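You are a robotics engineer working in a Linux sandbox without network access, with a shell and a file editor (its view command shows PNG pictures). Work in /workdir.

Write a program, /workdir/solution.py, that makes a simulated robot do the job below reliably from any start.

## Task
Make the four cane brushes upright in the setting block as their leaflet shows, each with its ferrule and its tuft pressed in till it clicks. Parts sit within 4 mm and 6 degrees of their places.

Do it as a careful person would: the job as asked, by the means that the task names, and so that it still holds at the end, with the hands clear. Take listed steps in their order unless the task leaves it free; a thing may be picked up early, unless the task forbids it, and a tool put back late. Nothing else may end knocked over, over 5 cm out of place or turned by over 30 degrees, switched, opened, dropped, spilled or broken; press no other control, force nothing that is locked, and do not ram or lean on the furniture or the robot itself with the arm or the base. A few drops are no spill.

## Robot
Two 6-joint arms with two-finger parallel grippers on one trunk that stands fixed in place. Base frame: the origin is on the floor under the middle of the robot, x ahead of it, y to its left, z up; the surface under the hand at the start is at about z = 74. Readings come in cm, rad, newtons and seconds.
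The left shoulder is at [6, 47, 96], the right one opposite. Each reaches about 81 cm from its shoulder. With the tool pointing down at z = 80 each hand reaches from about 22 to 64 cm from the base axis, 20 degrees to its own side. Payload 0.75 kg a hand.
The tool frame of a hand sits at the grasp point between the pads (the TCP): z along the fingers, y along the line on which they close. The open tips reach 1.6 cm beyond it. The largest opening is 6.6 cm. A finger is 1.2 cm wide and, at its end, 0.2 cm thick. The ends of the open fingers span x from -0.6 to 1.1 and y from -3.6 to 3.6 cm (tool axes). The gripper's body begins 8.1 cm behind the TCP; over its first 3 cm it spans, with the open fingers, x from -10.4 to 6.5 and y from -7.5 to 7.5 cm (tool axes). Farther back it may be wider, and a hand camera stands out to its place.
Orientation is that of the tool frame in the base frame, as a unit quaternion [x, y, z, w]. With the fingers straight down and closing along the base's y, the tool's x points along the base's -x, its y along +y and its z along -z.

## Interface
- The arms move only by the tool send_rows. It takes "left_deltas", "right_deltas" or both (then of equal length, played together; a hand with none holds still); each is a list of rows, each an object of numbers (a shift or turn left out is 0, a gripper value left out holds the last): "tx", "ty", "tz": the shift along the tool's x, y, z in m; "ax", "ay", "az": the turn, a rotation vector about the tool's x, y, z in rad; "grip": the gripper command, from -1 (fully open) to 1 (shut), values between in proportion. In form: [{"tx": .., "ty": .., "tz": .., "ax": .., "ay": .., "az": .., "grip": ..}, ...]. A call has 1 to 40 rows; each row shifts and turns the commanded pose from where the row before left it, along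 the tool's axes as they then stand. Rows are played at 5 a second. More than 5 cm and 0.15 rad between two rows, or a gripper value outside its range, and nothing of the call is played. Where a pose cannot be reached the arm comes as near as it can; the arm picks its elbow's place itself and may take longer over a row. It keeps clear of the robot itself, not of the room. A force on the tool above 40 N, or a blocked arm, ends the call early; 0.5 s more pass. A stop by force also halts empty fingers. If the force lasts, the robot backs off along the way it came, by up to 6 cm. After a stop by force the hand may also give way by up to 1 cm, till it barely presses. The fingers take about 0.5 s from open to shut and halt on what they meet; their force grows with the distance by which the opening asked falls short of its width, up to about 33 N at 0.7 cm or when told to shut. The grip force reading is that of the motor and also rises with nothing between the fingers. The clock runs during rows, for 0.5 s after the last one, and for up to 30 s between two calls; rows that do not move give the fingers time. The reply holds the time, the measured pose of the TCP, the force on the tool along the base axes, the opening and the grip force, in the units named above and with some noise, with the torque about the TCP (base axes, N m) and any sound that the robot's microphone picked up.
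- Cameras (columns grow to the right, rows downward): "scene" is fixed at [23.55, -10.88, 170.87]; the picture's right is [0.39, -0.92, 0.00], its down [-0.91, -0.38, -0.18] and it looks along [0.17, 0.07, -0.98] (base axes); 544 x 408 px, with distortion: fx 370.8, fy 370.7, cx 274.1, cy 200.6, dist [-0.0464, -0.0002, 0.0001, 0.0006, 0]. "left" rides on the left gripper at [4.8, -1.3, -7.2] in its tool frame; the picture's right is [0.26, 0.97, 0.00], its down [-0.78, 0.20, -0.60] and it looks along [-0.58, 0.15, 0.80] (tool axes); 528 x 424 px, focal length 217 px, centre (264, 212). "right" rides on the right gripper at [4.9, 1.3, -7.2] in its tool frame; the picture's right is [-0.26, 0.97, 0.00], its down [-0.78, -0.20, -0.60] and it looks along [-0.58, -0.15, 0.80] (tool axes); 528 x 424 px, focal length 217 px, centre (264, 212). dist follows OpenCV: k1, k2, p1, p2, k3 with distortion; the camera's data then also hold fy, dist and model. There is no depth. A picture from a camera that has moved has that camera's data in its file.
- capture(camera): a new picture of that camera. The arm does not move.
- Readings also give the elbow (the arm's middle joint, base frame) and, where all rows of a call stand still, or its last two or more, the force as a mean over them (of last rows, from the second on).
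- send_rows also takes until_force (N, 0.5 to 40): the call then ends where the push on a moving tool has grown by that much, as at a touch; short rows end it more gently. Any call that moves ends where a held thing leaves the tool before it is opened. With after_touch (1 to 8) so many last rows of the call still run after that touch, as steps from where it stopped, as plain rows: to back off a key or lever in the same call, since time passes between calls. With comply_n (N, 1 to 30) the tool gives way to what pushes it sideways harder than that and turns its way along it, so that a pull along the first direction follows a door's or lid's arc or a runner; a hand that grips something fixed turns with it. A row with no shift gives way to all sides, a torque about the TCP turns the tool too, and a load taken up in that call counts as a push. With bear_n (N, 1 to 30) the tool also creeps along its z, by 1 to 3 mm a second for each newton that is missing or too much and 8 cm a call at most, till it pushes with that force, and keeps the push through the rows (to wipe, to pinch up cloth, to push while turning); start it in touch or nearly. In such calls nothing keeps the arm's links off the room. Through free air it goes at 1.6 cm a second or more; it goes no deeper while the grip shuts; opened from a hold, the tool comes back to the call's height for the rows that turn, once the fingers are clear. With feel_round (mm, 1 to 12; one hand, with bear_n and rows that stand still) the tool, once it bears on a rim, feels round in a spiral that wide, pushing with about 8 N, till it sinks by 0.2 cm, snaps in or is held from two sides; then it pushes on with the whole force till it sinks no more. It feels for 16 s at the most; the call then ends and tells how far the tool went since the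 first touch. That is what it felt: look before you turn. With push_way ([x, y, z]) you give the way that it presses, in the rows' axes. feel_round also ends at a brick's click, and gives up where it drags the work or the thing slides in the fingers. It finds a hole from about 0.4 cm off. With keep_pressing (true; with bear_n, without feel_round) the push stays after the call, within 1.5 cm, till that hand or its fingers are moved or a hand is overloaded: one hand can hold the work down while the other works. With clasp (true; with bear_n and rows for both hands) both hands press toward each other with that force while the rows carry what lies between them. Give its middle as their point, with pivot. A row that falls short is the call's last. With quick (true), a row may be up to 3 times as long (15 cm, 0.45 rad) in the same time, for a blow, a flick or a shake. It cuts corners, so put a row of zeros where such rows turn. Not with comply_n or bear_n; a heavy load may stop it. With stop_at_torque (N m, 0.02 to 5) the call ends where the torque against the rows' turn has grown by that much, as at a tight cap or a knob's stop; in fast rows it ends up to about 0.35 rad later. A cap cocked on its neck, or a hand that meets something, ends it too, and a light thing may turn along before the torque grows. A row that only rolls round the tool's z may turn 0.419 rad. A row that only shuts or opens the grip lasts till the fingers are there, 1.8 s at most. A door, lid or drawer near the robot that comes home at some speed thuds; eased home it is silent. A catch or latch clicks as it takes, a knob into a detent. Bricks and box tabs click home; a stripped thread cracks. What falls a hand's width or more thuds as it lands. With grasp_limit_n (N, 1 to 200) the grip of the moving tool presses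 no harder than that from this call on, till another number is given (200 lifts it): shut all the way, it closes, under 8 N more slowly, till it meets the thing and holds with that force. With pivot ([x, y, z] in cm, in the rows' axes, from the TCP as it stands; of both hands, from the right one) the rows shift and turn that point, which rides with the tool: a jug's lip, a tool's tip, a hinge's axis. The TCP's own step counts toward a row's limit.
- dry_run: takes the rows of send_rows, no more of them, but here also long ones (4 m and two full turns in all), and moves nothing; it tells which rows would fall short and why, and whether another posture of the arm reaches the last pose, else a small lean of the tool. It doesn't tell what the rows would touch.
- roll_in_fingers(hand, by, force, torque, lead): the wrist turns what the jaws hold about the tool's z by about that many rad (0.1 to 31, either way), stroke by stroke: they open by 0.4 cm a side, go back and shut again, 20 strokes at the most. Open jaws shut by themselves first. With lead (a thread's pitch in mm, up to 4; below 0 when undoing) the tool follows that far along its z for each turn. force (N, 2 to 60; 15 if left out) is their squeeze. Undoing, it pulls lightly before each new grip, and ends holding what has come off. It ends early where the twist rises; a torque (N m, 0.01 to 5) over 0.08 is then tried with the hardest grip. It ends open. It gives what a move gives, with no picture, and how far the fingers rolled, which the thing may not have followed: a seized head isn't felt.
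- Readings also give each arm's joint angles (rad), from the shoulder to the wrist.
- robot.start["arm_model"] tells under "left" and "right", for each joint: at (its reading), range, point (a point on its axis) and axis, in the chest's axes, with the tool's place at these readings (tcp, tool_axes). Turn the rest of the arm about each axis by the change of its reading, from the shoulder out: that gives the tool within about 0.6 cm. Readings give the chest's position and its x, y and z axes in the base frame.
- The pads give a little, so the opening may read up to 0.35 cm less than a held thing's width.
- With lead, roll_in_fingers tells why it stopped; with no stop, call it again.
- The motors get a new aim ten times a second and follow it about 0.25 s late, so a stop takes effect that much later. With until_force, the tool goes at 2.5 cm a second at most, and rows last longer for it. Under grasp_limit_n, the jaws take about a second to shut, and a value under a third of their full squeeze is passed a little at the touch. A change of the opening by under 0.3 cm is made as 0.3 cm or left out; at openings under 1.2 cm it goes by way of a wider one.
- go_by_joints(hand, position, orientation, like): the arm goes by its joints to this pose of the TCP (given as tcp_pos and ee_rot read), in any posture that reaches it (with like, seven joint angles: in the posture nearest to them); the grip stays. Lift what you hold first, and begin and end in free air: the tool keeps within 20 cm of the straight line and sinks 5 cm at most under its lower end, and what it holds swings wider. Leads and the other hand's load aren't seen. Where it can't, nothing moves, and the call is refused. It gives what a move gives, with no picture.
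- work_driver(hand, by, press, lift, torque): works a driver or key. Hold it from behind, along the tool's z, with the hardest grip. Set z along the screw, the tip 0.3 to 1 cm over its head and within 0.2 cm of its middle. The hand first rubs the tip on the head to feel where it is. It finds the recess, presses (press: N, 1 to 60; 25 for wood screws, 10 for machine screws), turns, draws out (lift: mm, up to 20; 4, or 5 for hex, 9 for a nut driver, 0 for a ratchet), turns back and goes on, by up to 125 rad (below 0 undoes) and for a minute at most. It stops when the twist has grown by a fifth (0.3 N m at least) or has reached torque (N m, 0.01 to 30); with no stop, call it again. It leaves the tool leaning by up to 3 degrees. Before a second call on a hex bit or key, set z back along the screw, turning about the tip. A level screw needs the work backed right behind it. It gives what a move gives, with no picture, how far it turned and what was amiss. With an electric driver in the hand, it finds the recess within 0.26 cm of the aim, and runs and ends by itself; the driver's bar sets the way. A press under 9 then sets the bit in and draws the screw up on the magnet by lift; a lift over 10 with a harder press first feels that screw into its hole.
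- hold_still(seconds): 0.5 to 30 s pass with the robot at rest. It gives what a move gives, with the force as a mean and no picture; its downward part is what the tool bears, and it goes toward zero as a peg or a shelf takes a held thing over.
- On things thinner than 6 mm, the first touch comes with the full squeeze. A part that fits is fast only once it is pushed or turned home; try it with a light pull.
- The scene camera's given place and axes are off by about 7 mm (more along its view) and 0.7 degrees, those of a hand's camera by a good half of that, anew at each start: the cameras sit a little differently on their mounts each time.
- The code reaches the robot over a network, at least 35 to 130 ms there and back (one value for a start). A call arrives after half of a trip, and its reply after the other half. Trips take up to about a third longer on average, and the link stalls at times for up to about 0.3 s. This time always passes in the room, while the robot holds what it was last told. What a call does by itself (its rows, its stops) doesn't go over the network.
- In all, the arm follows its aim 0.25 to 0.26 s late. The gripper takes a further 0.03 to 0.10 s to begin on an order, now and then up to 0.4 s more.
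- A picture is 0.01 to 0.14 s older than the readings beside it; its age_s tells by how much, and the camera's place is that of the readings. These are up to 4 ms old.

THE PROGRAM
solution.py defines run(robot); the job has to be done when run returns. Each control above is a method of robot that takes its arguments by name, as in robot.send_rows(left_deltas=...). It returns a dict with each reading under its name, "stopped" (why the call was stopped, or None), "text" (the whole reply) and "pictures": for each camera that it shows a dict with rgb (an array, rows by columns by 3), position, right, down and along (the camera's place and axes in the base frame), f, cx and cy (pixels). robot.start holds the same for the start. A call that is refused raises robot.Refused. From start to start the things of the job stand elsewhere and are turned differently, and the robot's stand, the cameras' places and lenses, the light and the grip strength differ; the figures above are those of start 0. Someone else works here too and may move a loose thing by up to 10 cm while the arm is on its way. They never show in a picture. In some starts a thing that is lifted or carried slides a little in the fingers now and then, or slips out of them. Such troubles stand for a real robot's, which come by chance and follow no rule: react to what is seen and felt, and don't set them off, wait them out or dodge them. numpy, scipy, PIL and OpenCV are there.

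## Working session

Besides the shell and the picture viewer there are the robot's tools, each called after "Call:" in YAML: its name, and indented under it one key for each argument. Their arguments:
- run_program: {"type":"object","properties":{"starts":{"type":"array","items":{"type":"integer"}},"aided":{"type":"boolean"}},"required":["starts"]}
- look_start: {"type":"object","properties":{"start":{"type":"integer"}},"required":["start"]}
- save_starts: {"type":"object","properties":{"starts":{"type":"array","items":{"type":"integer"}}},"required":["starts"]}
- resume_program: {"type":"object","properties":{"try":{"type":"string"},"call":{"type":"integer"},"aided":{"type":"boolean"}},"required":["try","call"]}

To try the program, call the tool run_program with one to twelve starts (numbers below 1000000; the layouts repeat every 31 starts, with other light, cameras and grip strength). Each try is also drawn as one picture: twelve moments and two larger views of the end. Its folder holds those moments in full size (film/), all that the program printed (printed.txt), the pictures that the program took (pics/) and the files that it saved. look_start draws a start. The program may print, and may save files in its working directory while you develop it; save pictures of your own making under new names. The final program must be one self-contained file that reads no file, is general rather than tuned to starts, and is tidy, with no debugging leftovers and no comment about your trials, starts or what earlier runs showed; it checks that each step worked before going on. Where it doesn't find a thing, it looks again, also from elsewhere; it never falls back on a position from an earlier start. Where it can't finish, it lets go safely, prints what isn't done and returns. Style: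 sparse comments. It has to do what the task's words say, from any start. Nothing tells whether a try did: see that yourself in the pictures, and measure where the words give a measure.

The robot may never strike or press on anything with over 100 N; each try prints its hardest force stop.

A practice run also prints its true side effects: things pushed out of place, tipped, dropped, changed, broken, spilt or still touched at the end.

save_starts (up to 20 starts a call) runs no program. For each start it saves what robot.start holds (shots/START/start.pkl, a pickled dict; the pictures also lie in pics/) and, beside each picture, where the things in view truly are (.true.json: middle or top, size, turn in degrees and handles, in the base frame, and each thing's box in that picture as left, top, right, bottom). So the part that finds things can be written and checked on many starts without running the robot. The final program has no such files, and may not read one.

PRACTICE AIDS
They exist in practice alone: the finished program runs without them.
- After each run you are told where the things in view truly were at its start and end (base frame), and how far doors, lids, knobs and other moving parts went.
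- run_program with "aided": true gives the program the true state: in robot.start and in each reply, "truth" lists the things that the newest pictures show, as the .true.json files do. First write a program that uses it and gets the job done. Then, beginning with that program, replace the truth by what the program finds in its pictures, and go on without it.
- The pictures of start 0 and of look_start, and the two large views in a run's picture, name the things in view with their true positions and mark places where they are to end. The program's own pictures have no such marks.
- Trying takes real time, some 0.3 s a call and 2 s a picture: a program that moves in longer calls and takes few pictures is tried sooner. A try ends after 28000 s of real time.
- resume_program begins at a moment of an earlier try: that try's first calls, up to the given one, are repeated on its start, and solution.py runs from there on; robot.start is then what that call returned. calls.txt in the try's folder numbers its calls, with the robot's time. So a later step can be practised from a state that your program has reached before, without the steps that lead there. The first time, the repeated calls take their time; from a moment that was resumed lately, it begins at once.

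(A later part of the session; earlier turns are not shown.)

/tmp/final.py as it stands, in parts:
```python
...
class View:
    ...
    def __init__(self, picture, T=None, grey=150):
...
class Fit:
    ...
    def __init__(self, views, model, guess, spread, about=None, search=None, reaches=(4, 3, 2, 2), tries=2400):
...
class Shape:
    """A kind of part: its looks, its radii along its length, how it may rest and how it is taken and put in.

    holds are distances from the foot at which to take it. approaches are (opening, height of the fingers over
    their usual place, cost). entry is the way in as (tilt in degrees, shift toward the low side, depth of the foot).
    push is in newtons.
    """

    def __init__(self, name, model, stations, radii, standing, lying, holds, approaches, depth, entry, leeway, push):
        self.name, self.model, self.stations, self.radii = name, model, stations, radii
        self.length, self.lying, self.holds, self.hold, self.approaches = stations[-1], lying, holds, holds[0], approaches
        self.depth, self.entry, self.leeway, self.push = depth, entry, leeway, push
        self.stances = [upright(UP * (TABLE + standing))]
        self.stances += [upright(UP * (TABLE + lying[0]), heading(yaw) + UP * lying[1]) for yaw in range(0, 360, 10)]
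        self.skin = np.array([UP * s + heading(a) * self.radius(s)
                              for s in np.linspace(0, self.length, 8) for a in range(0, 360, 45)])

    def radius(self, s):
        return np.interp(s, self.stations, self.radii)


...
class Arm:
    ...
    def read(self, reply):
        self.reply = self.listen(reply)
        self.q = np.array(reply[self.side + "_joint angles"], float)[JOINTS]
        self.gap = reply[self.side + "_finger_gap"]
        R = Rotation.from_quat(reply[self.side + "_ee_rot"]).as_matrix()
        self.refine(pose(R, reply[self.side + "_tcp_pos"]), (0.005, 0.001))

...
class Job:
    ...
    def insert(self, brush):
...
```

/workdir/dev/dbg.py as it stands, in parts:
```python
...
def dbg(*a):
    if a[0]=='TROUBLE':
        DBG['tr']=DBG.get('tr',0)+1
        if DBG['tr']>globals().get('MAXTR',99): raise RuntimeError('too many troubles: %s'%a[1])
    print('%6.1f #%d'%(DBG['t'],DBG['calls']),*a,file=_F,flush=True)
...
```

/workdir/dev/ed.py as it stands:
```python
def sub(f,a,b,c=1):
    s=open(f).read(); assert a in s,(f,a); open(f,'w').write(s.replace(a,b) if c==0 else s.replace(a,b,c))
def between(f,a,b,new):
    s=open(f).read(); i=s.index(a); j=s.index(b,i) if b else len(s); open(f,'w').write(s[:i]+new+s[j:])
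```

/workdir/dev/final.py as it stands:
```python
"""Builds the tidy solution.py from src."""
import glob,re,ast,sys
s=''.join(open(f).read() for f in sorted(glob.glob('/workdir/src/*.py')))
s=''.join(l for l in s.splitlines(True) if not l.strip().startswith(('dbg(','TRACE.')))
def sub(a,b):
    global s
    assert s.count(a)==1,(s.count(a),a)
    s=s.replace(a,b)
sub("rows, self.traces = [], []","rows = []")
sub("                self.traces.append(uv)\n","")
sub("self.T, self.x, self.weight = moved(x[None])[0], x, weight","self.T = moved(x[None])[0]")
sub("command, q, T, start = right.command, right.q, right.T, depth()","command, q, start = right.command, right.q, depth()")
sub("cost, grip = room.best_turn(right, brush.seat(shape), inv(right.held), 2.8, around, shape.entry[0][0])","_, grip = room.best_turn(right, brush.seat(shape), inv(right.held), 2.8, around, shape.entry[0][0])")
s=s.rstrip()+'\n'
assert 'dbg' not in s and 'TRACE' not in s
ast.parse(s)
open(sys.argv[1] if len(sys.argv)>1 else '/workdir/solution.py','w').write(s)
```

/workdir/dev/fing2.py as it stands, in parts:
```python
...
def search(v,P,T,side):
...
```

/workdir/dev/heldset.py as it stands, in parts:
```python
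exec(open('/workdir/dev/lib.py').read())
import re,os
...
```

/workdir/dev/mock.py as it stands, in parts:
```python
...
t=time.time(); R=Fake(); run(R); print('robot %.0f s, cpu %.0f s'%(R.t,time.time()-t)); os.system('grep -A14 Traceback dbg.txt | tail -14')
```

```bash
cd /workdir && python3 - <<'EOF'
import glob,re,numpy as np,collections
D=collections.defaultdict(list)
for f in sorted(glob.glob('runs/03[468]_start*/dbg.txt')):
    k=0
    for l in open(f):
        if ' take ' in l: k=0
        m=re.search(r'  part (.*?) sup (\S+) n \d+ \[ ?(\S+)',l)
        if m: D[m[1],min(k,1)].append((float(m[3]),f[5:17])); k+=1
for k in sorted(D):
    v=sorted(D[k]); print(k,len(v),[x[0] for x in v[:7]],v[0][1],v[1][1])
EOF
python3 dev/show.py 038_start80 291 295 298 -s 1 -c 3
```

```text
('black cane', 0) 50 [0.42, 0.43, 0.44, 0.47, 0.47, 0.47, 0.48] 036_start113 034_start97/
('black cane', 1) 106 [0.29, 0.42, 0.43, 0.44, 0.44, 0.44, 0.45] 034_start97/ 036_start109
('blue cane', 0) 46 [0.54, 0.6, 0.61, 0.62, 0.63, 0.64, 0.64] 036_start109 036_start108
('blue cane', 1) 92 [0.48, 0.49, 0.5, 0.5, 0.5, 0.51, 0.51] 034_start103 036_start115
('coconut tuft', 0) 27 [0.28, 0.34, 0.34, 0.35, 0.37, 0.39, 0.4] 038_start80/ 036_start107
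('coconut tuft', 1) 54 [0.06, 0.08, 0.24, 0.31, 0.32, 0.33, 0.35] 038_start80/ 038_start80/
('ferrule', 0) 99 [0.0, 0.39, 0.41, 0.42, 0.42, 0.45, 0.46] 034_start101 036_start112
('ferrule', 1) 204 [0.33, 0.36, 0.37, 0.4, 0.4, 0.41, 0.42] 036_start109 036_start107
('flax tuft', 0) 25 [0.44, 0.45, 0.45, 0.46, 0.47, 0.48, 0.49] 034_start94/ 036_start104
('flax tuft', 1) 58 [0.33, 0.39, 0.4, 0.4, 0.41, 0.41, 0.42] 034_start102 036_start115
('iris tuft', 0) 25 [0.42, 0.43, 0.47, 0.5, 0.53, 0.55, 0.55] 036_start112 034_start101
('iris tuft', 1) 66 [0.4, 0.43, 0.43, 0.43, 0.43, 0.44, 0.45] 036_start112 034_start99/
('pine tuft', 0) 66 [0.36, 0.4, 0.42, 0.42, 0.44, 0.44, 0.45] 036_start107 034_start97/
('pine tuft', 1) 140 [0.28, 0.3, 0.35, 0.35, 0.38, 0.38, 0.38] 034_start97/ 034_start97/
('red cane', 0) 55 [0.11, 0.18, 0.38, 0.41, 0.42, 0.43, 0.52] 034_start94/ 034_start94/
('red cane', 1) 114 [0.49, 0.49, 0.5, 0.5, 0.5, 0.51, 0.51] 034_start100 034_start95/
('white cane', 0) 51 [0.32, 0.33, 0.38, 0.39, 0.4, 0.4, 0.41] 036_start113 038_start80/
('white cane', 1) 116 [0.41, 0.42, 0.43, 0.43, 0.43, 0.44, 0.44] 036_start107 034_start99/
```

View /workdir/v/m.png

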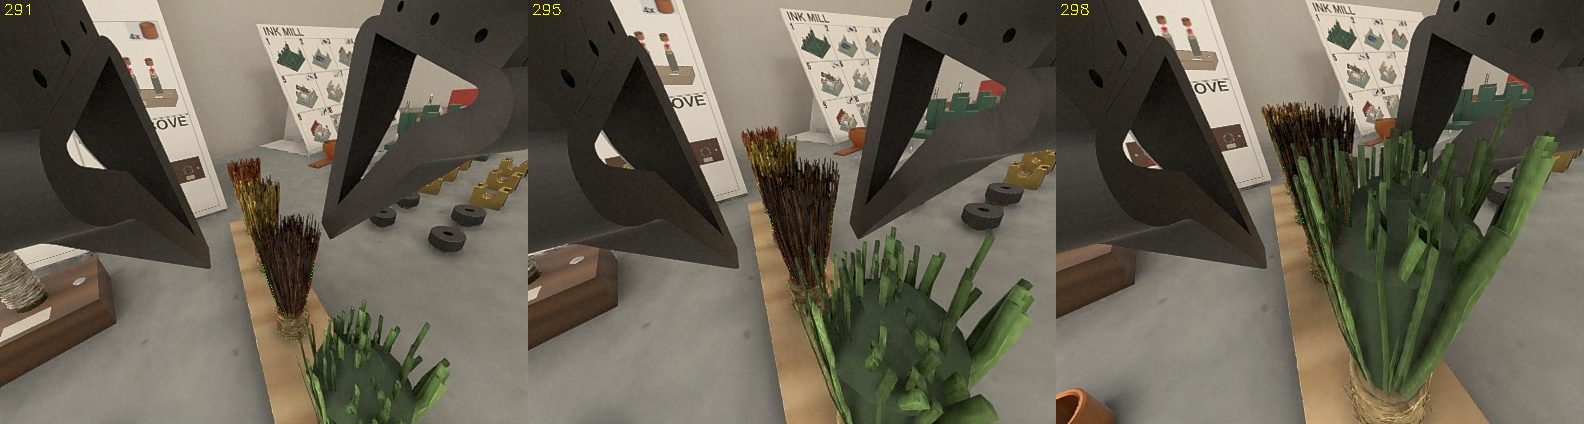

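```bash
cd /workdir && python3 dev/final.py && cp -r src old/src_039 && (python3 -W ignore dev/mock.py 6 > /tmp/m3.txt 2>&1 & python3 -W ignore dev/mock.py 7 0.02 > /tmp/m4.txt 2>&1; wait); tail -n 6 /tmp/m3.txt /tmp/m4.txt | cut -c1-150; python3 - <<'EOF'
import ast,collections,re
s=open('/workdir/solution.py').read(); t=ast.parse(s)
for f in ast.walk(t):
    if isinstance(f,ast.FunctionDef):
        st={n.id for n in ast.walk(f) if isinstance(n,ast.Name) and isinstance(n.ctx,ast.Store)}|{a.arg for a in f.args.args}
        ld={n.id for n in ast.walk(f) if isinstance(n,ast.Name) and isinstance(n.ctx,ast.Load)}
        u=st-ld-{'_','self'}
        if u: print('unused in',f.name,u)
        if len(re.findall(r'\b'+f.name+r'\b',s))<2 and not f.name.startswith('__'): print('never called',f.name)
st={n.attr for n in ast.walk(t) if isinstance(n,ast.Attribute) and isinstance(n.ctx,ast.Store)}; ld={n.attr for n in ast.walk(t) if isinstance(n,ast.Attribute) and isinstance(n.ctx,ast.Load)}
print('attrs',st-ld)
for n in t.body:
    if isinstance(n,ast.Assign):
        for x in n.targets:
            if len(re.findall(r'\b'+x.id+r'\b',s))<2: print('const',x.id)
EOF
```

```text
==> /tmp/m3.txt <==
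All four brushes are made.
robot 1195 s, cpu 44 s

==> /tmp/m4.txt <==
Trouble with the blue brush: the fingers have missed the iris tuft.
Trouble with the blue brush: the fingers have missed the iris tuft.
Trouble with the white brush: the right arm stopped: the held thing left the tool.
Trouble with the white brush: no clear way for the right hand.
All four brushes are made.
robot 1897 s, cpu 76 s
unused in cane_model {'held'}
unused in ferrule_model {'colour'}
never called run
unused in outline {'judge', 'eye'}
attrs {'lying'}
```

```bash
cd /workdir && python3 - <<'EOF'
import sys; sys.path.insert(0,'/workdir/dev')
from ed import *
f='/workdir/src/b_vision.py'
sub(f,"self.length, self.lying, self.holds, self.hold, self.approaches = stations[-1], lying, holds, holds[0], approaches","self.length, self.holds, self.hold, self.approaches = stations[-1], holds, holds[0], approaches")
between(f,"    holds are distances from the foot at which",'    """\n\n    def __init__(self, name','''    standing is the height of its foot when it stands; lying is that height and the axis's slope when it lies.
    holds are distances from the foot at which to take it. approaches are (opening, height of the fingers over
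    their usual place, cost). entry is the way in as (tilt in degrees, shift toward the low side, depth of the foot).
    push is in newtons.
''')
f='/workdir/src/a_geom.py'
s=open(f).read()
if not s.startswith('"""'):
    open(f,'w').write('''"""Makes four cane brushes in the setting block: first the canes, then the ferrules, then the tufts.

The left hand lifts each cane and passes it upright to the right hand, which puts all parts in. Things are found by
fitting their outlines to the pictures, and the block serves as the landmark that corrects the arms' readings.
"""
'''+s)
EOF
python3 dev/final.py && rm -rf old/src_039 && cp -r src old/src_039 && cp solution.py old/final_039.py && python3 -W ignore dev/mock.py 8 | tail -3; sed -n '/^class Shape/,/^CANE/p' solution.py
```

```text
All four brushes are made.
robot 1183 s, cpu 36 s
class Shape:
    """A kind of part: its looks, its radii along its length, how it may rest and how it is taken and put in.

    standing is the height of its foot when it stands; lying is that height and the axis's slope when it lies.
    holds are distances from the foot at which to take it. approaches are (opening, height of the fingers over
    their usual place, cost). entry is the way in as (tilt in degrees, shift toward the low side, depth of the foot).
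    push is in newtons.
    """

    def __init__(self, name, model, stations, radii, standing, lying, holds, approaches, depth, entry, leeway, push):
        self.name, self.model, self.stations, self.radii = name, model, stations, radii
        self.length, self.holds, self.hold, self.approaches = stations[-1], holds, holds[0], approaches
        self.depth, self.entry, self.leeway, self.push = depth, entry, leeway, push
        self.stances = [upright(UP * (TABLE + standing))]
        self.stances += [upright(UP * (TABLE + lying[0]), heading(yaw) + UP * lying[1]) for yaw in range(0, 360, 10)]
        self.skin = np.array([UP * s + heading(a) * self.radius(s)
                              for s in np.linspace(0, self.length, 8) for a in range(0, 360, 45)])

    def radius(self, s):
        return np.interp(s, self.stations, self.radii)


CANE = Shape("cane", cane_model, (0, 2.8, 7.8, 10.2), (0.82, 0.95, 0.95, 0.7),
grep: dbg.txt: No such file or directory
```

Call:
run_program:
  starts: [117,118,119,120,121,122,123,124,125,126,127,128]

```text
start 117: the program ran to its end; ended at 1533 s after 936 calls; force stops 0; side effects: none; picture: runs/039_start117/film.png
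truly, at the start (base frame, cm): red-bound cane middle [45.4, 12.5, 75.5], turned -168.0 degrees; copper ferrule middle [53.5, -11.5, 74.9], turned -69.0 degrees; blue-bound cane middle [36.4, 10.8, 75.5], turned -168.0 degrees; copper ferrule middle [48.5, -3.4, 74.9], turned -100.0 degrees; black-bound cane middle [49.9, 13.3, 75.5], turned -168.0 degrees; copper ferrule middle [53.2, -3.0, 74.9], turned -91.0 degrees; white-bound cane middle [40.9, 11.6, 75.5], turned -168.0 degrees; copper ferrule middle [47.5, -17.5, 74.9], turned -118.0 degrees; flax tuft middle [47.0, -25.3, 79.0], turned -89.0 degrees; iris leaf tuft middle [36.6, -25.5, 79.0], turned -89.0 degrees; pine needle tuft middle [52.2, -25.2, 79.0], turned -89.0 degrees; coconut fibre tuft middle [41.8, -25.4, 79.0], turned -89.0 degrees; cane rest middle [43.0, 12.0, 74.6], turned -79.0 degrees; tuft holder middle [44.4, -25.4, 75.1], turned -89.0 degrees
truly, at the end (base frame, cm): red-bound cane middle [60.7, 1.0, 79.7], turned -144.0 degrees; copper ferrule middle [60.7, -17.0, 83.9], turned -53.0 degrees; blue-bound cane middle [60.7, -5.0, 79.7], turned -143.0 degrees; copper ferrule middle [60.7, -4.9, 83.9], turned -100.0 degrees; black-bound cane middle [60.7, -11.0, 79.7], turned -65.0 degrees; copper ferrule middle [60.6, -11.0, 83.9], turned -108.0 degrees; white-bound cane middle [60.7, -17.0, 79.7], turned -80.0 degrees; copper ferrule middle [60.7, 1.0, 83.9], turned -52.0 degrees; flax tuft middle [60.7, 1.0, 87.7], turned -85.0 degrees; iris leaf tuft middle [60.7, -5.0, 87.7], turned -72.0 degrees; pine needle tuft middle [60.7, -11.0, 87.7], turned -78.0 degrees; coconut fibre tuft middle [60.7, -17.0, 87.7], turned -50.0 degrees; tuft holder middle [43.9, -25.7, 75.1],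 turned -87.0 degrees; black thumb nut middle [45.2, -46.1, 74.8], turned -90.0 degrees; black thumb nut middle [50.8, -46.1, 74.8], turned -90.0 degrees; black thumb nut middle [45.2, -51.5, 74.8], turned -90.0 degrees
All four brushes are made.

start 118: the program ran to its end; ended at 1477 s after 927 calls; force stops 0; side effects: none; picture: runs/039_start118/film.png
truly, at the start (base frame, cm): red-bound cane middle [55.3, 14.9, 75.5], turned 162.0 degrees; copper ferrule middle [49.3, 3.7, 74.9], turned -77.0 degrees; blue-bound cane middle [46.6, 17.8, 75.5], turned 162.0 degrees; copper ferrule middle [48.5, -4.9, 74.9], turned -69.0 degrees; black-bound cane middle [59.7, 13.4, 75.5], turned 162.0 degrees; copper ferrule middle [49.4, -21.1, 74.9], turned -64.0 degrees; white-bound cane middle [51.0, 16.3, 75.5], turned 162.0 degrees; copper ferrule middle [47.2, -16.4, 74.9], turned -58.0 degrees; flax tuft middle [52.3, -32.0, 79.0], turned -63.0 degrees; iris leaf tuft middle [43.1, -36.7, 79.0], turned -63.0 degrees; pine needle tuft middle [57.0, -29.6, 79.0], turned -63.0 degrees; coconut fibre tuft middle [47.7, -34.3, 79.0], turned -63.0 degrees; cane rest middle [53.0, 15.7, 74.6], turned -108.0 degrees; tuft holder middle [50.0, -33.1, 75.1], turned -63.0 degrees; black thumb nut middle [45.2, -46.1, 74.8], turned -90.0 degrees; black thumb nut middle [50.8, -46.1, 74.8], turned -90.0 degrees
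truly, at the end (base frame, cm): red-bound cane middle [60.7, 1.0, 79.7], turned -154.0 degrees; copper ferrule middle [60.7, -17.0, 83.9], turned -100.0 degrees; blue-bound cane middle [60.7, -5.0, 79.7], turned -142.0 degrees; copper ferrule middle [60.7, -5.0, 83.9], turned -78.0 degrees; black-bound cane middle [60.7, -11.0, 79.7], turned -99.0 degrees; copper ferrule middle [60.7, -11.0, 83.9], turned -21.0 degrees; white-bound cane middle [60.7, -17.0, 79.7], turned -60.0 degrees; copper ferrule middle [60.7, 1.0, 83.9], turned -59.0 degrees; flax tuft middle [60.7, 1.0, 87.7], turned -27.0 degrees; iris leaf tuft middle [60.7, -5.0, 87.7], turned -93.0 degrees; pine needle tuft middle [60.7, -11.0, 87.7], turned -48.0 degrees; coconut fibre tuft middle [60.7, -17.0, 87.7], turned -93.0 degrees; tuft holder middle [50.0, -33.0, 75.1], turned -63.0 degrees; black thumb nut middle [45.2, -46.1, 74.8], turned -90.0 degrees; black thumb nut middle [45.2, -51.5, 74.8], turned -90.0 degrees; black thumb nut middle [50.8, -46.1, 74.8], turned -90.0 degrees
All four brushes are made.

start 119: the program ran to its end; ended at 1540 s after 986 calls; force stops 0; side effects: none; picture: runs/039_start119/film.png
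truly, at the start (base frame, cm): red-bound cane middle [55.6, 16.5, 75.5], turned -163.0 degrees; copper ferrule middle [47.6, 1.0, 74.9], turned -111.0 degrees; blue-bound cane middle [46.8, 13.9, 75.5], turned -163.0 degrees; copper ferrule middle [51.6, -3.3, 74.9], turned -97.0 degrees; black-bound cane middle [60.0, 17.8, 75.5], turned -163.0 degrees; copper ferrule middle [47.7, -5.5, 74.9], turned -81.0 degrees; white-bound cane middle [51.2, 15.2, 75.5], turned -163.0 degrees; copper ferrule middle [43.3, -5.9, 74.9], turned -118.0 degrees; flax tuft middle [56.1, -29.3, 79.0], turned -125.0 degrees; iris leaf tuft middle [47.6, -23.3, 79.0], turned -125.0 degrees; pine needle tuft middle [60.4, -32.3, 79.0], turned -125.0 degrees; coconut fibre tuft middle [51.9, -26.3, 79.0], turned -125.0 degrees; tuft holder middle [54.0, -27.8, 75.1], turned -125.0 degrees; black thumb nut middle [45.2, -46.1, 74.8], turned -90.0 degrees; cane rest middle [53.2, 15.8, 74.6], turned -74.0 degrees; black thumb nut middle [50.8, -46.1, 74.8], turned -90.0 degrees
truly, at the end (base frame, cm): red-bound cane middle [60.7, 1.0, 79.7], turned -121.0 degrees; copper ferrule middle [60.7, -5.0, 83.9], turned -122.0 degrees; blue-bound cane middle [60.7, -5.0, 79.7], turned -103.0 degrees; copper ferrule middle [60.7, -17.0, 83.9], turned -100.0 degrees; black-bound cane middle [60.7, -11.0, 79.7], turned -57.0 degrees; copper ferrule middle [60.7, -10.9, 83.9], turned -108.0 degrees; white-bound cane middle [60.7, -17.0, 79.7], turned -99.0 degrees; copper ferrule middle [60.7, 1.1, 83.9], turned -111.0 degrees; flax tuft middle [60.7, 1.0, 87.7], turned -121.0 degrees; iris leaf tuft middle [60.7, -5.0, 87.7], turned -96.0 degrees; pine needle tuft middle [60.7, -11.0, 87.7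], turned -108.0 degrees; coconut fibre tuft middle [60.7, -17.0, 87.7], turned -63.0 degrees; black thumb nut middle [45.2, -46.1, 74.8], turned -90.0 degrees; black thumb nut middle [50.8, -46.1, 74.8], turned -90.0 degrees; black thumb nut middle [45.2, -51.5, 74.8], turned -90.0 degrees; tuft holder middle [53.8, -27.9, 75.1], turned -124.0 degrees
All four brushes are made.

start 120: the program ran to its end; ended at 1571 s after 1072 calls; force stops 0; side effects: none; picture: runs/039_start120/film.png
truly, at the start (base frame, cm): red-bound cane middle [50.2, 14.8, 75.5], turned -166.0 degrees; copper ferrule middle [53.3, -10.1, 74.9], turned -58.0 degrees; blue-bound cane middle [41.2, 12.7, 75.5], turned -166.0 degrees; black-bound cane middle [54.6, 15.9, 75.5], turned -166.0 degrees; copper ferrule middle [45.4, -6.9, 74.9], turned -115.0 degrees; white-bound cane middle [45.7, 13.7, 75.5], turned -166.0 degrees; copper ferrule middle [52.4, -22.7, 74.9], turned -69.0 degrees; flax tuft middle [52.8, -29.7, 79.0], turned -79.0 degrees; iris leaf tuft middle [42.6, -31.6, 79.0], turned -79.0 degrees; pine needle tuft middle [57.9, -28.7, 79.0], turned -79.0 degrees; coconut fibre tuft middle [47.7, -30.6, 79.0], turned -79.0 degrees; cane rest middle [47.7, 14.2, 74.6], turned -77.0 degrees; tuft holder middle [50.3, -30.1, 75.1], turned -79.0 degrees; black thumb nut middle [45.2, -46.1, 74.8], turned -90.0 degrees
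truly, at the end (base frame, cm): red-bound cane middle [60.7, 1.0, 79.7], turned -146.0 degrees; copper ferrule middle [60.8, -16.9, 83.9], turned -73.0 degrees; blue-bound cane middle [60.7, -5.0, 79.7], turned -144.0 degrees; copper ferrule middle [60.7, -11.0, 83.9], turned -74.0 degrees; black-bound cane middle [60.7, -11.0, 79.7], turned -75.0 degrees; copper ferrule middle [60.7, 1.1, 83.9], turned -104.0 degrees; white-bound cane middle [60.7, -17.0, 79.7], turned -53.0 degrees; copper ferrule middle [60.7, -5.0, 83.9], turned -45.0 degrees; flax tuft middle [60.7, 1.0, 87.7], turned -61.0 degrees; iris leaf tuft middle [60.7, -5.0, 87.7], turned -78.0 degrees; pine needle tuft middle [60.7, -11.0, 87.7], turned -74.0 degrees; coconut fibre tuft middle [60.7, -17.0, 87.7], turned -28.0 degrees; tuft holder middle [50.0, -30.1, 75.1], turned -78.0 degrees; black thumb nut middle [45.2, -46.1, 74.8], turned -90.0 degrees; black thumb nut middle [50.8, -46.1, 74.8], turned -90.0 degrees; black thumb nut middle [45.2, -51.5, 74.8], turned -90.0 degrees
All four brushes are made.

start 121: the program ran to its end; ended at 1738 s after 1099 calls; force stops 0; side effects: none; picture: runs/039_start121/film.png
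truly, at the start (base frame, cm): red-bound cane middle [48.5, 12.2, 75.5], turned -162.0 degrees; copper ferrule middle [60.0, 10.8, 74.9], turned -58.0 degrees; blue-bound cane middle [39.8, 9.5, 75.5], turned -162.0 degrees; copper ferrule middle [52.4, -4.7, 74.9], turned -101.0 degrees; black-bound cane middle [52.9, 13.6, 75.5], turned -162.0 degrees; copper ferrule middle [53.9, -20.7, 74.9], turned -128.0 degrees; white-bound cane middle [44.1, 10.9, 75.5], turned -162.0 degrees; copper ferrule middle [56.8, -25.2, 74.9], turned -90.0 degrees; flax tuft middle [61.5, -36.4, 79.0], turned -120.0 degrees; iris leaf tuft middle [52.5, -31.2, 79.0], turned -120.0 degrees; pine needle tuft middle [66.0, -39.1, 79.0], turned -120.0 degrees; coconut fibre tuft middle [57.0, -33.8, 79.0], turned -120.0 degrees; cane rest middle [46.1, 11.5, 74.6], turned -73.0 degrees; black thumb nut middle [45.2, -46.1, 74.8], turned -90.0 degrees; tuft holder middle [59.2, -35.1, 75.1], turned -120.0 degrees; black thumb nut middle [50.8, -46.1, 74.8], turned -90.0 degrees
truly, at the end (base frame, cm): red-bound cane middle [60.7, 1.1, 79.7], turned -149.0 degrees; copper ferrule middle [60.7, -16.9, 83.9], turned -63.0 degrees; blue-bound cane middle [60.7, -5.0, 79.7], turned -141.0 degrees; copper ferrule middle [60.7, 1.1, 83.9], turned -95.0 degrees; black-bound cane middle [60.7, -11.0, 79.7], turned -79.0 degrees; copper ferrule middle [60.7, -5.0, 83.9], turned -114.0 degrees; white-bound cane middle [60.7, -16.9, 79.7], turned -73.0 degrees; copper ferrule middle [60.7, -10.9, 83.9], turned -60.0 degrees; flax tuft middle [60.7, 1.1, 87.7], turned -82.0 degrees; iris leaf tuft middle [60.7, -5.0, 87.7], turned -89.0 degrees; pine needle tuft middle [60.7, -11.0, 87.7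], turned -98.0 degrees; coconut fibre tuft middle [60.7, -16.9, 87.7], turned -73.0 degrees; black thumb nut middle [45.2, -46.1, 74.8], turned -90.0 degrees; black thumb nut middle [50.8, -46.1, 74.8], turned -90.0 degrees; black thumb nut middle [45.2, -51.5, 74.8], turned -90.0 degrees; tuft holder middle [58.7, -35.2, 75.1], turned -120.0 degrees
Trouble with the white brush: the ferrule had to be moved first.
All four brushes are made.

start 122: the program ran to its end; ended at 1935 s after 1261 calls; force stops 0; side effects: none; picture: runs/039_start122/film.png
truly, at the start (base frame, cm): red-bound cane middle [54.5, 13.9, 75.5], turned 180.0 degrees; copper ferrule middle [42.0, -1.9, 74.9], turned -128.0 degrees; blue-bound cane middle [45.3, 14.1, 75.5], turned 180.0 degrees; copper ferrule middle [52.3, 3.3, 74.9], turned -84.0 degrees; black-bound cane middle [59.1, 13.8, 75.5], turned 180.0 degrees; copper ferrule middle [50.3, -11.9, 74.9], turned -59.0 degrees; white-bound cane middle [49.9, 14.0, 75.5], turned 180.0 degrees; copper ferrule middle [50.4, -5.4, 74.9], turned -80.0 degrees; flax tuft middle [55.1, -32.6, 79.0], turned -63.0 degrees; iris leaf tuft middle [45.8, -37.2, 79.0], turned -63.0 degrees; pine needle tuft middle [59.7, -30.3, 79.0], turned -63.0 degrees; coconut fibre tuft middle [50.4, -34.9, 79.0], turned -63.0 degrees; tuft holder middle [52.8, -33.7, 75.1], turned -63.0 degrees; black thumb nut middle [45.2, -46.1, 74.8], turned -90.0 degrees; cane rest middle [52.0, 13.9, 74.6], turned -91.0 degrees; black thumb nut middle [50.8, -46.1, 74.8], turned -90.0 degrees
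truly, at the end (base frame, cm): red-bound cane middle [60.7, 1.0, 79.7], turned -99.0 degrees; copper ferrule middle [60.7, 1.1, 83.9], turned -119.0 degrees; blue-bound cane middle [60.7, -4.9, 79.7], turned -140.0 degrees; copper ferrule middle [70.6, -13.1, 74.9], turned -68.0 degrees; black-bound cane middle [60.7, -11.0, 79.7], turned -78.0 degrees; copper ferrule middle [60.7, -4.9, 83.9], turned -60.0 degrees; white-bound cane middle [65.8, -15.0, 76.9], turned -52.0 degrees; copper ferrule middle [60.8, -10.9, 83.9], turned -86.0 degrees; flax tuft middle [60.7, 1.0, 87.7], turned -26.0 degrees; iris leaf tuft middle [60.7, -4.9, 87.7], turned -97.0 degrees; pine needle tuft middle [60.7, -11.0, 87.7], turned -69.0 degrees; coconut fibre tuft middle [36.7, -6.3, 75.0], turned -11.0 degrees; black thumb nut middle [45.2, -46.1, 74.8], turned -90.0 degrees; tuft holder middle [52.3, -33.8, 75.1], turned -63.0 degrees; black thumb nut middle [50.8, -46.1, 74.8], turned -90.0 degrees; black thumb nut middle [45.2, -51.5, 74.8], turned -90.0 degrees
Trouble with the white brush: the coconut tuft has shifted in the fingers.
Trouble with the white brush: the socket for the coconut tuft is not to be seen.
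Trouble with the white brush: the socket for the coconut tuft is not to be seen.
Trouble with the white brush: the socket for the coconut tuft is not to be seen.
Trouble with the white brush: the socket for the coconut tuft is not to be seen.
Trouble with the white brush: the socket for the coconut tuft is not to be seen.
Trouble with the white brush: the socket for the coconut tuft is not to be seen.
Trouble with the white brush: the socket for the coconut tuft is not to be seen.
Trouble with the white brush: the socket for the coconut tuft is not to be seen.
Trouble with the white brush: the socket for the coconut tuft is not to be seen.
Trouble with the white brush: the socket for the coconut tuft is not to be seen.
Trouble with the white brush: the socket for the coconut tuft is not to be seen.
Not done: the tuft of the white brush.

start 123: the program ran to its end; ended at 1643 s after 1027 calls; force stops 0; side effects: none; picture: runs/039_start123/film.png
truly, at the start (base frame, cm): red-bound cane middle [47.8, 12.9, 75.5], turned -176.0 degrees; copper ferrule middle [52.5, 2.0, 74.9], turned -102.0 degrees; blue-bound cane middle [38.6, 12.4, 75.5], turned -176.0 degrees; copper ferrule middle [47.8, -5.1, 74.9], turned -68.0 degrees; black-bound cane middle [52.4, 13.2, 75.5], turned -176.0 degrees; copper ferrule middle [53.1, -7.6, 74.9], turned -115.0 degrees; white-bound cane middle [43.2, 12.6, 75.5], turned -176.0 degrees; copper ferrule middle [41.6, -10.8, 74.9], turned -99.0 degrees; flax tuft middle [60.1, -33.5, 79.0], turned -114.0 degrees; iris leaf tuft middle [50.6, -29.3, 79.0], turned -114.0 degrees; pine needle tuft middle [64.9, -35.6, 79.0], turned -114.0 degrees; coconut fibre tuft middle [55.3, -31.4, 79.0], turned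 -114.0 degrees; cane rest middle [45.3, 12.8, 74.6], turned -87.0 degrees
truly, at the end (base frame, cm): red-bound cane middle [60.7, 1.1, 79.7], turned -146.0 degrees; copper ferrule middle [60.7, -16.9, 83.9], turned -125.0 degrees; blue-bound cane middle [60.7, -4.9, 79.7], turned -83.0 degrees; copper ferrule middle [60.7, -4.9, 83.9], turned -65.0 degrees; black-bound cane middle [60.7, -11.0, 79.7], turned -98.0 degrees; copper ferrule middle [60.7, -10.9, 83.9], turned -109.0 degrees; white-bound cane middle [60.7, -16.9, 79.7], turned -102.0 degrees; copper ferrule middle [60.7, 1.1, 83.9], turned -87.0 degrees; flax tuft middle [60.7, 1.1, 87.7], turned -90.0 degrees; iris leaf tuft middle [60.7, -4.9, 87.7], turned -97.0 degrees; pine needle tuft middle [60.7, -11.0, 87.7], turned -92.0 degrees; coconut fibre tuft middle [60.7, -16.9, 87.7], turned -79.0 degrees; black thumb nut middle [45.2, -46.1, 74.8], turned -90.0 degrees; black thumb nut middle [50.8, -46.1, 74.8], turned -90.0 degrees; tuft holder middle [57.3, -32.3, 75.1], turned -115.0 degrees; black thumb nut middle [45.2, -51.5, 74.8], turned -90.0 degrees
Trouble with the red brush: the red cane has shifted in the fingers.
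Trouble with the red brush: the red cane had to be moved first.
All four brushes are made.

start 124: the program ran to its end; ended at 1503 s after 932 calls; force stops 0; side effects: none; picture: runs/039_start124/film.png
truly, at the start (base frame, cm): red-bound cane middle [51.4, 13.9, 75.5], turned 145.0 degrees; copper ferrule middle [52.4, -6.7, 74.9], turned -75.0 degrees; blue-bound cane middle [44.0, 19.2, 75.5], turned 145.0 degrees; copper ferrule middle [43.3, -9.8, 74.9], turned -88.0 degrees; black-bound cane middle [55.1, 11.2, 75.5], turned 145.0 degrees; copper ferrule middle [44.7, -3.7, 74.9], turned -127.0 degrees; white-bound cane middle [47.7, 16.5, 75.5], turned 145.0 degrees; copper ferrule middle [51.6, -20.6, 74.9], turned -80.0 degrees; flax tuft middle [48.3, -30.7, 79.0], turned -106.0 degrees; iris leaf tuft middle [38.4, -27.7, 79.0], turned -106.0 degrees; pine needle tuft middle [53.3, -32.1, 79.0], turned -106.0 degrees; coconut fibre tuft middle [43.3, -29.2, 79.0], turned -106.0 degrees; cane rest middle [49.4, 15.3, 74.6], turned -126.0 degrees; tuft holder middle [45.8, -29.9, 75.1], turned -106.0 degrees
truly, at the end (base frame, cm): red-bound cane middle [60.7, 1.0, 79.7], turned -128.0 degrees; copper ferrule middle [60.8, -17.0, 83.9], turned -88.0 degrees; blue-bound cane middle [60.7, -5.0, 79.7], turned -143.0 degrees; copper ferrule middle [60.7, 1.1, 83.9], turned -75.0 degrees; black-bound cane middle [60.7, -11.0, 79.7], turned -100.0 degrees; copper ferrule middle [60.7, -4.9, 83.9], turned -135.0 degrees; white-bound cane middle [60.7, -17.0, 79.7], turned -98.0 degrees; copper ferrule middle [60.7, -11.0, 83.9], turned -41.0 degrees; flax tuft middle [60.7, 1.0, 87.7], turned -90.0 degrees; iris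 leaf tuft middle [60.7, -5.0, 87.7], turned -88.0 degrees; pine needle tuft middle [60.7, -11.0, 87.7], turned -90.0 degrees; coconut fibre tuft middle [60.7, -17.0, 87.7], turned -59.0 degrees; tuft holder middle [45.7, -29.8, 75.1], turned -106.0 degrees; black thumb nut middle [45.2, -46.1, 74.8], turned -90.0 degrees; black thumb nut middle [50.8, -46.1, 74.8], turned -90.0 degrees; black thumb nut middle [45.2, -51.5, 74.8], turned -90.0 degrees
All four brushes are made.

start 125: the program ran to its end; ended at 1515 s after 958 calls; force stops 0; side effects: none; picture: runs/039_start125/film.png
truly, at the start (base frame, cm): red-bound cane middle [54.2, 15.3, 75.5], turned 168.0 degrees; copper ferrule middle [53.2, -8.9, 74.9], turned -62.0 degrees; blue-bound cane middle [45.3, 17.4, 75.5], turned 168.0 degrees; copper ferrule middle [44.2, -1.6, 74.9], turned -86.0 degrees; black-bound cane middle [58.7, 14.3, 75.5], turned 168.0 degrees; copper ferrule middle [43.7, -6.0, 74.9], turned -92.0 degrees; white-bound cane middle [49.7, 16.4, 75.5], turned 168.0 degrees; copper ferrule middle [53.5, -18.0, 74.9], turned -64.0 degrees; flax tuft middle [47.5, -28.2, 79.0], turned -80.0 degrees; iris leaf tuft middle [37.2, -30.1, 79.0], turned -80.0 degrees; pine needle tuft middle [52.6, -27.3, 79.0], turned -80.0 degrees; coconut fibre tuft middle [42.4, -29.1, 79.0], turned -80.0 degrees; tuft holder middle [44.9, -28.7, 75.1], turned -80.0 degrees; cane rest middle [51.8, 15.9, 74.6], turned -103.0 degrees
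truly, at the end (base frame, cm): red-bound cane middle [60.7, 1.0, 79.7], turned -144.0 degrees; copper ferrule middle [60.6, -11.0, 83.9], turned -70.0 degrees; blue-bound cane middle [60.7, -5.0, 79.7], turned -136.0 degrees; copper ferrule middle [60.7, -5.0, 83.9], turned -95.0 degrees; black-bound cane middle [60.7, -11.0, 79.7], turned -90.0 degrees; copper ferrule middle [60.8, 1.0, 83.9], turned -76.0 degrees; white-bound cane middle [60.7, -17.0, 79.7], turned -85.0 degrees; copper ferrule middle [60.7, -17.0, 83.9], turned -47.0 degrees; flax tuft middle [60.7, 1.0, 87.7], turned -59.0 degrees; iris leaf tuft middle [60.7, -5.0, 87.7], turned -67.0 degrees; pine needle tuft middle [60.7, -11.0, 87.7], turned -73.0 degrees; coconut fibre tuft middle [60.7, -17.0, 87.7], turned -14.0 degrees; tuft holder middle [44.9, -28.2, 75.1], turned -80.0 degrees; black thumb nut middle [45.2, -46.1, 74.8], turned -90.0 degrees; black thumb nut middle [50.8, -46.1, 74.8], turned -90.0 degrees; black thumb nut middle [45.2, -51.5, 74.8], turned -90.0 degrees
Trouble with the red brush: the flax tuft is not where it was.
All four brushes are made.

start 126: the program ran to its end; ended at 1464 s after 935 calls; force stops 0; side effects: none; picture: runs/039_start126/film.png
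truly, at the start (base frame, cm): red-bound cane middle [49.4, 13.4, 75.5], turned 161.0 degrees; copper ferrule middle [53.9, 2.9, 74.9], turned -54.0 degrees; blue-bound cane middle [40.8, 16.4, 75.5], turned 161.0 degrees; copper ferrule middle [43.5, -10.4, 74.9], turned -127.0 degrees; black-bound cane middle [53.8, 11.8, 75.5], turned 161.0 degrees; copper ferrule middle [46.2, 2.2, 74.9], turned -74.0 degrees; white-bound cane middle [45.1, 14.9, 75.5], turned 161.0 degrees; copper ferrule middle [48.7, -13.0, 74.9], turned -121.0 degrees; flax tuft middle [54.8, -31.7, 79.0], turned -113.0 degrees; iris leaf tuft middle [45.3, -27.6, 79.0], turned -113.0 degrees; pine needle tuft middle [59.6, -33.8, 79.0], turned -113.0 degrees; coconut fibre tuft middle [50.1, -29.6, 79.0], turned -113.0 degrees; cane rest middle [47.1, 14.2, 74.6], turned -110.0 degrees; tuft holder middle [52.4, -30.7, 75.1], turned -113.0 degrees; black thumb nut middle [45.2, -46.1, 74.8], turned -90.0 degrees; black thumb nut middle [50.8, -46.1, 74.8], turned -90.0 degrees
truly, at the end (base frame, cm): red-bound cane middle [60.7, 1.0, 79.7], turned -150.0 degrees; copper ferrule middle [60.7, -17.0, 83.9], turned -85.0 degrees; blue-bound cane middle [60.7, -5.0, 79.7], turned -140.0 degrees; copper ferrule middle [60.7, 1.0, 83.9], turned -122.0 degrees; black-bound cane middle [60.7, -11.0, 79.7], turned -80.0 degrees; copper ferrule middle [60.7, -4.9, 83.9], turned -91.0 degrees; white-bound cane middle [60.7, -17.0, 79.7], turned -51.0 degrees; copper ferrule middle [60.7, -10.9, 83.9], turned -131.0 degrees; flax tuft middle [60.7, 1.0, 87.7], turned -90.0 degrees; iris leaf tuft middle [60.7, -5.0, 87.7], turned -93.0 degrees; pine needle tuft middle [60.7, -11.0, 87.7],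 turned -100.0 degrees; coconut fibre tuft middle [60.7, -17.0, 87.7], turned -74.0 degrees; black thumb nut middle [45.2, -46.1, 74.8], turned -90.0 degrees; tuft holder middle [52.1, -30.7, 75.1], turned -113.0 degrees; black thumb nut middle [50.8, -46.1, 74.8], turned -90.0 degrees; black thumb nut middle [45.2, -51.5, 74.8], turned -90.0 degrees
All four brushes are made.

start 127: the program ran to its end; ended at 1442 s after 947 calls; force stops 0; side effects: none; picture: runs/039_start127/film.png
truly, at the start (base frame, cm): red-bound cane middle [48.9, 14.6, 75.5], turned -143.0 degrees; copper ferrule middle [52.4, -1.0, 74.9], turned -54.0 degrees; blue-bound cane middle [41.5, 9.1, 75.5], turned -143.0 degrees; copper ferrule middle [53.5, -11.1, 74.9], turned -127.0 degrees; black-bound cane middle [52.6, 17.3, 75.5], turned -143.0 degrees; copper ferrule middle [44.4, -12.3, 74.9], turned -88.0 degrees; white-bound cane middle [45.2, 11.8, 75.5], turned -143.0 degrees; copper ferrule middle [42.6, -6.1, 74.9], turned -118.0 degrees; flax tuft middle [61.8, -34.2, 79.0], turned -111.0 degrees; iris leaf tuft middle [52.1, -30.5, 79.0], turned -111.0 degrees; pine needle tuft middle [66.6, -36.1, 79.0], turned -111.0 degrees; coconut fibre tuft middle [56.9, -32.3, 79.0], turned -111.0 degrees; brass bearing block middle [44.9, -68.0, 75.1], turned -99.0 degrees; brass bearing block middle [44.9, -62.5, 75.1], turned -95.0 degrees; cane rest middle [46.8, 13.1, 74.6], turned -53.0 degrees; brass bearing block middle [50.7, -68.0, 75.1], turned -87.0 degrees
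truly, at the end (base frame, cm): red-bound cane middle [60.7, 1.0, 79.7], turned -167.0 degrees; copper ferrule middle [60.7, -11.0, 83.9], turned -72.0 degrees; blue-bound cane middle [60.7, -5.0, 79.7], turned -149.0 degrees; copper ferrule middle [60.7, -16.9, 83.9], turned -144.0 degrees; black-bound cane middle [60.7, -11.0, 79.7], turned -83.0 degrees; copper ferrule middle [60.7, -4.9, 83.9], turned -110.0 degrees; white-bound cane middle [60.7, -17.0, 79.7], turned -125.0 degrees; copper ferrule middle [60.7, 1.1, 83.9], turned -120.0 degrees; flax tuft middle [60.7, 1.0, 87.7], turned -81.0 degrees; iris leaf tuft middle [60.7, -5.0, 87.7], turned -88.0 degrees; pine needle tuft middle [60.7, -11.0, 87.7], turned -97.0 degrees; coconut fibre tuft middle [60.7, -17.0, 87.7], turned -62.0 degrees; black thumb nut middle [45.2, -46.1, 74.8], turned -90.0 degrees; black thumb nut middle [50.8, -46.1, 74.8], turned -90.0 degrees; black thumb nut middle [45.2, -51.5, 74.8], turned -90.0 degrees; tuft holder middle [58.4, -33.5, 75.1], turned -111.0 degrees
All four brushes are made.

start 128: the program ran to its end; ended at 1487 s after 919 calls; force stops 0; side effects: none; picture: runs/039_start128/film.png
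truly, at the start (base frame, cm): red-bound cane middle [53.6, 15.1, 75.5], turned 176.0 degrees; copper ferrule middle [43.3, -4.4, 74.9], turned -77.0 degrees; blue-bound cane middle [44.4, 15.8, 75.5], turned 176.0 degrees; copper ferrule middle [51.9, -11.6, 74.9], turned -111.0 degrees; black-bound cane middle [58.2, 14.7, 75.5], turned 176.0 degrees; copper ferrule middle [48.4, -7.5, 74.9], turned -87.0 degrees; white-bound cane middle [49.0, 15.4, 75.5], turned 176.0 degrees; copper ferrule middle [42.4, -11.8, 74.9], turned -110.0 degrees; flax tuft middle [51.4, -26.5, 79.0], turned -107.0 degrees; iris leaf tuft middle [41.4, -23.5, 79.0], turned -107.0 degrees; pine needle tuft middle [56.4, -28.0, 79.0], turned -107.0 degrees; coconut fibre tuft middle [46.4, -25.0, 79.0], turned -107.0 degrees; brass bearing block middle [44.9, -68.0, 75.1], turned -99.0 degrees; brass bearing block middle [44.9, -62.5, 75.1], turned -95.0 degrees; cane rest middle [51.1, 15.3, 74.6], turned -95.0 degrees; brass bearing block middle [50.7, -68.0, 75.1], turned -87.0 degrees
truly, at the end (base frame, cm): red-bound cane middle [60.7, 1.0, 79.7], turned -153.0 degrees; copper ferrule middle [60.7, -4.9, 83.9], turned -87.0 degrees; blue-bound cane middle [60.7, -5.0, 79.7], turned -69.0 degrees; copper ferrule middle [60.8, -17.0, 83.9], turned -88.0 degrees; black-bound cane middle [60.7, -11.0, 79.7], turned -69.0 degrees; copper ferrule middle [60.7, -11.0, 83.9], turned -104.0 degrees; white-bound cane middle [60.7, -17.0, 79.7], turned -99.0 degrees; copper ferrule middle [60.7, 1.0, 83.9], turned -101.0 degrees; flax tuft middle [60.7, 1.0, 87.7], turned -85.0 degrees; iris leaf tuft middle [60.7, -5.0, 87.7], turned -93.0 degrees; pine needle tuft middle [60.7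, -11.0, 87.7], turned -101.0 degrees; coconut fibre tuft middle [60.7, -17.0, 87.7], turned -59.0 degrees; tuft holder middle [48.5, -25.8, 75.1], turned -107.0 degrees; black thumb nut middle [45.2, -46.1, 74.8], turned -90.0 degrees; black thumb nut middle [50.8, -46.1, 74.8], turned -90.0 degrees; black thumb nut middle [45.2, -51.5, 74.8], turned -90.0 degrees
Trouble with the blue brush: the blue cane has shifted in the fingers.
All four brushes are made.
```

```bash
cd /workdir; ls runs/039_start122 runs/039_start122/film; ls runs/039_start122/pics | wc -l; ls runs/039_start122/pics | tail -3; tail -2 runs/039_start122/calls.txt
```

```text
runs/039_start122:
calls.txt
film
film.png
pics
printed.txt
solution.py

runs/039_start122/film:
00_0s.png
01_58s.png
02_113s.png
03_185s.png
04_303s.png
05_470s.png
06_655s.png
07_896s.png
08_1106s.png
09_1365s.png
10_1601s.png
11_1935s.png
516
997_right.png
998_left.json
998_left.png
1260 1934.5 s send_rows
1261 1935.3 s send_rows
```

View /workdir/runs/039_start122/film.png

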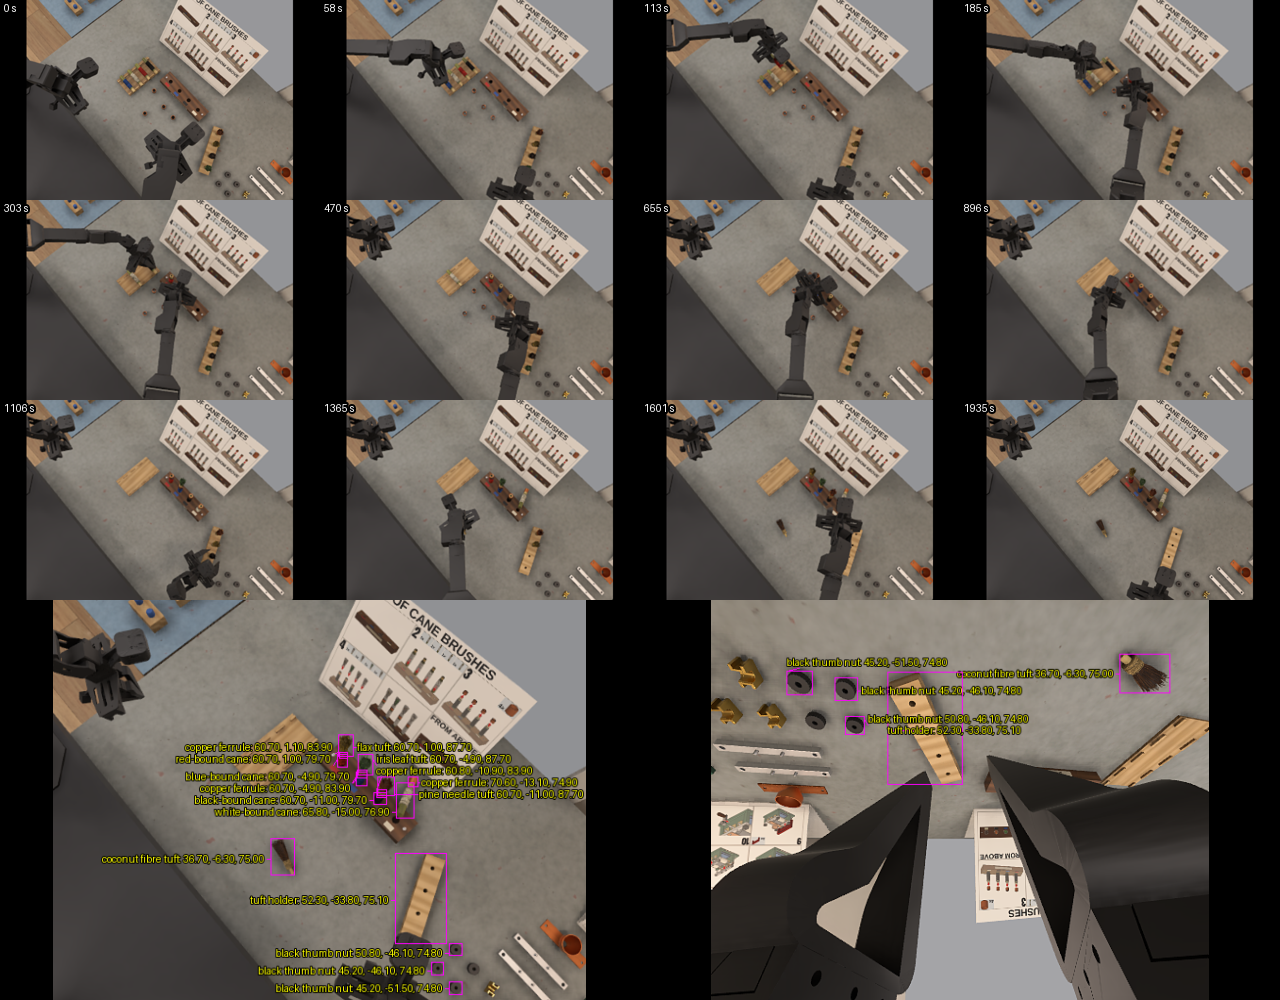

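```bash
cd /workdir && awk '$2>1095 && $2<1260 && $4=="capture"{printf "%s(%d) ",$1,$2}' runs/039_start122/calls.txt; echo; ls runs/039_start122/pics | grep png | sort -n | awk -F_ '$1>690 && $1<830' | tr '\n' ' '; cat > dev/pm.py <<'EOF'
import sys,glob,cv2,numpy as np
run=sys.argv[1]; s=float(sys.argv[2]); c=int(sys.argv[3]); ims=[]
for i in sys.argv[4:]:
    f=glob.glob('/workdir/runs/%s/pics/%03d_*.png'%(run,int(i)))[0]; im=cv2.imread(f)[::-1,::-1]; im=(255*(im/255.)**.8).astype(np.uint8)
    im=cv2.resize(im,(int(528*s),int(424*s)),interpolation=cv2.INTER_AREA); cv2.putText(im,f.split('/')[-1][:-4],(3,14),0,.5,(0,255,255),1); ims.append(im)
while len(ims)%c: ims.append(ims[0]*0)
cv2.imwrite('/workdir/v/m.png',np.vstack([np.hstack(ims[i:i+c]) for i in range(0,len(ims),c)]))
EOF
```

```text
700(1106) 704(1110) 707(1113) 711(1118) 721(1136) 725(1140) 726(1140) 729(1143) 730(1144) 736(1152) 737(1153) 740(1156) 741(1156) 747(1162) 759(1178) 763(1182) 766(1185) 778(1198) 782(1202) 785(1205) 805(1249) 808(1256) 
695_right.png 699_right.png 700_left.png 703_right.png 704_left.png 710_right.png 711_left.png 715_right.png 716_left.png 723_right.png 724_left.png 738_right.png 741_right.png 744_right.png 747_right.png 753_right.png 757_right.png 760_right.png 764_right.png 774_right.png 778_right.png 779_left.png 782_right.png 783_left.png 789_right.png 790_left.png 793_right.png 794_left.png 800_right.png 813_right.png 817_right.png 820_right.png 
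```

```bash
cd /workdir && python3 - <<'EOF'
import glob,os
caps=[l.split() for l in open('runs/039_start122/calls.txt') if 'capture' in l]
pics=sorted((os.path.basename(f)[:-4] for f in glob.glob('runs/039_start122/pics/*.png')),key=lambda n:int(n.split('_')[0]))
pics=[p for p in pics if int(p.split('_')[0])>0]
print(len(caps),len(pics),pics[:6],caps[:6])
print([(c[0],c[1],p) for c,p in zip(caps,pics) if 1095<float(c[1])<1260])
EOF
cat runs/039_start122/pics/774_right.json | head -c 600
```

```text
255 255 ['003_scene', '006_left', '007_left', '009_right', '010_right', '015_right'] [['3', '3.0', 's', 'capture'], ['5', '12.5', 's', 'capture'], ['6', '12.6', 's', 'capture'], ['8', '14.3', 's', 'capture'], ['9', '14.3', 's', 'capture'], ['13', '20.0', 's', 'capture']]
[('700', '1106.9', '753_right'), ('704', '1110.8', '757_right'), ('707', '1113.6', '760_right'), ('711', '1118.7', '764_right'), ('721', '1136.2', '774_right'), ('725', '1140.4', '778_right'), ('726', '1140.9', '779_left'), ('729', '1143.5', '782_right'), ('730', '1144.0', '783_left'), ('736', '1152.8', '789_right'), ('737', '1153.3', '790_left'), ('740', '1156.4', '793_right'), ('741', '1156.8', '794_left'), ('747', '1162.2', '800_right'), ('759', '1178.3', '813_right'), ('763', '1182.3', '817_right'), ('766', '1185.3', '820_right'), ('778', '1198.7', '832_right'), ('782', '1202.8', '836_right'), ('785', '1205.7', '839_right'), ('805', '1249.8', '860_right'), ('808', '1256.5', '863_right')]
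{"position": [53.44, -15.85, 91.93], "right": [0.121, 0.972, 0.2015], "down": [-0.2016, -0.1747, 0.9637], "along": [0.972, -0.1572, 0.1748], "f": 216.8, "cx": 264.0, "cy": 212.0, "age_s": 0.03}
```

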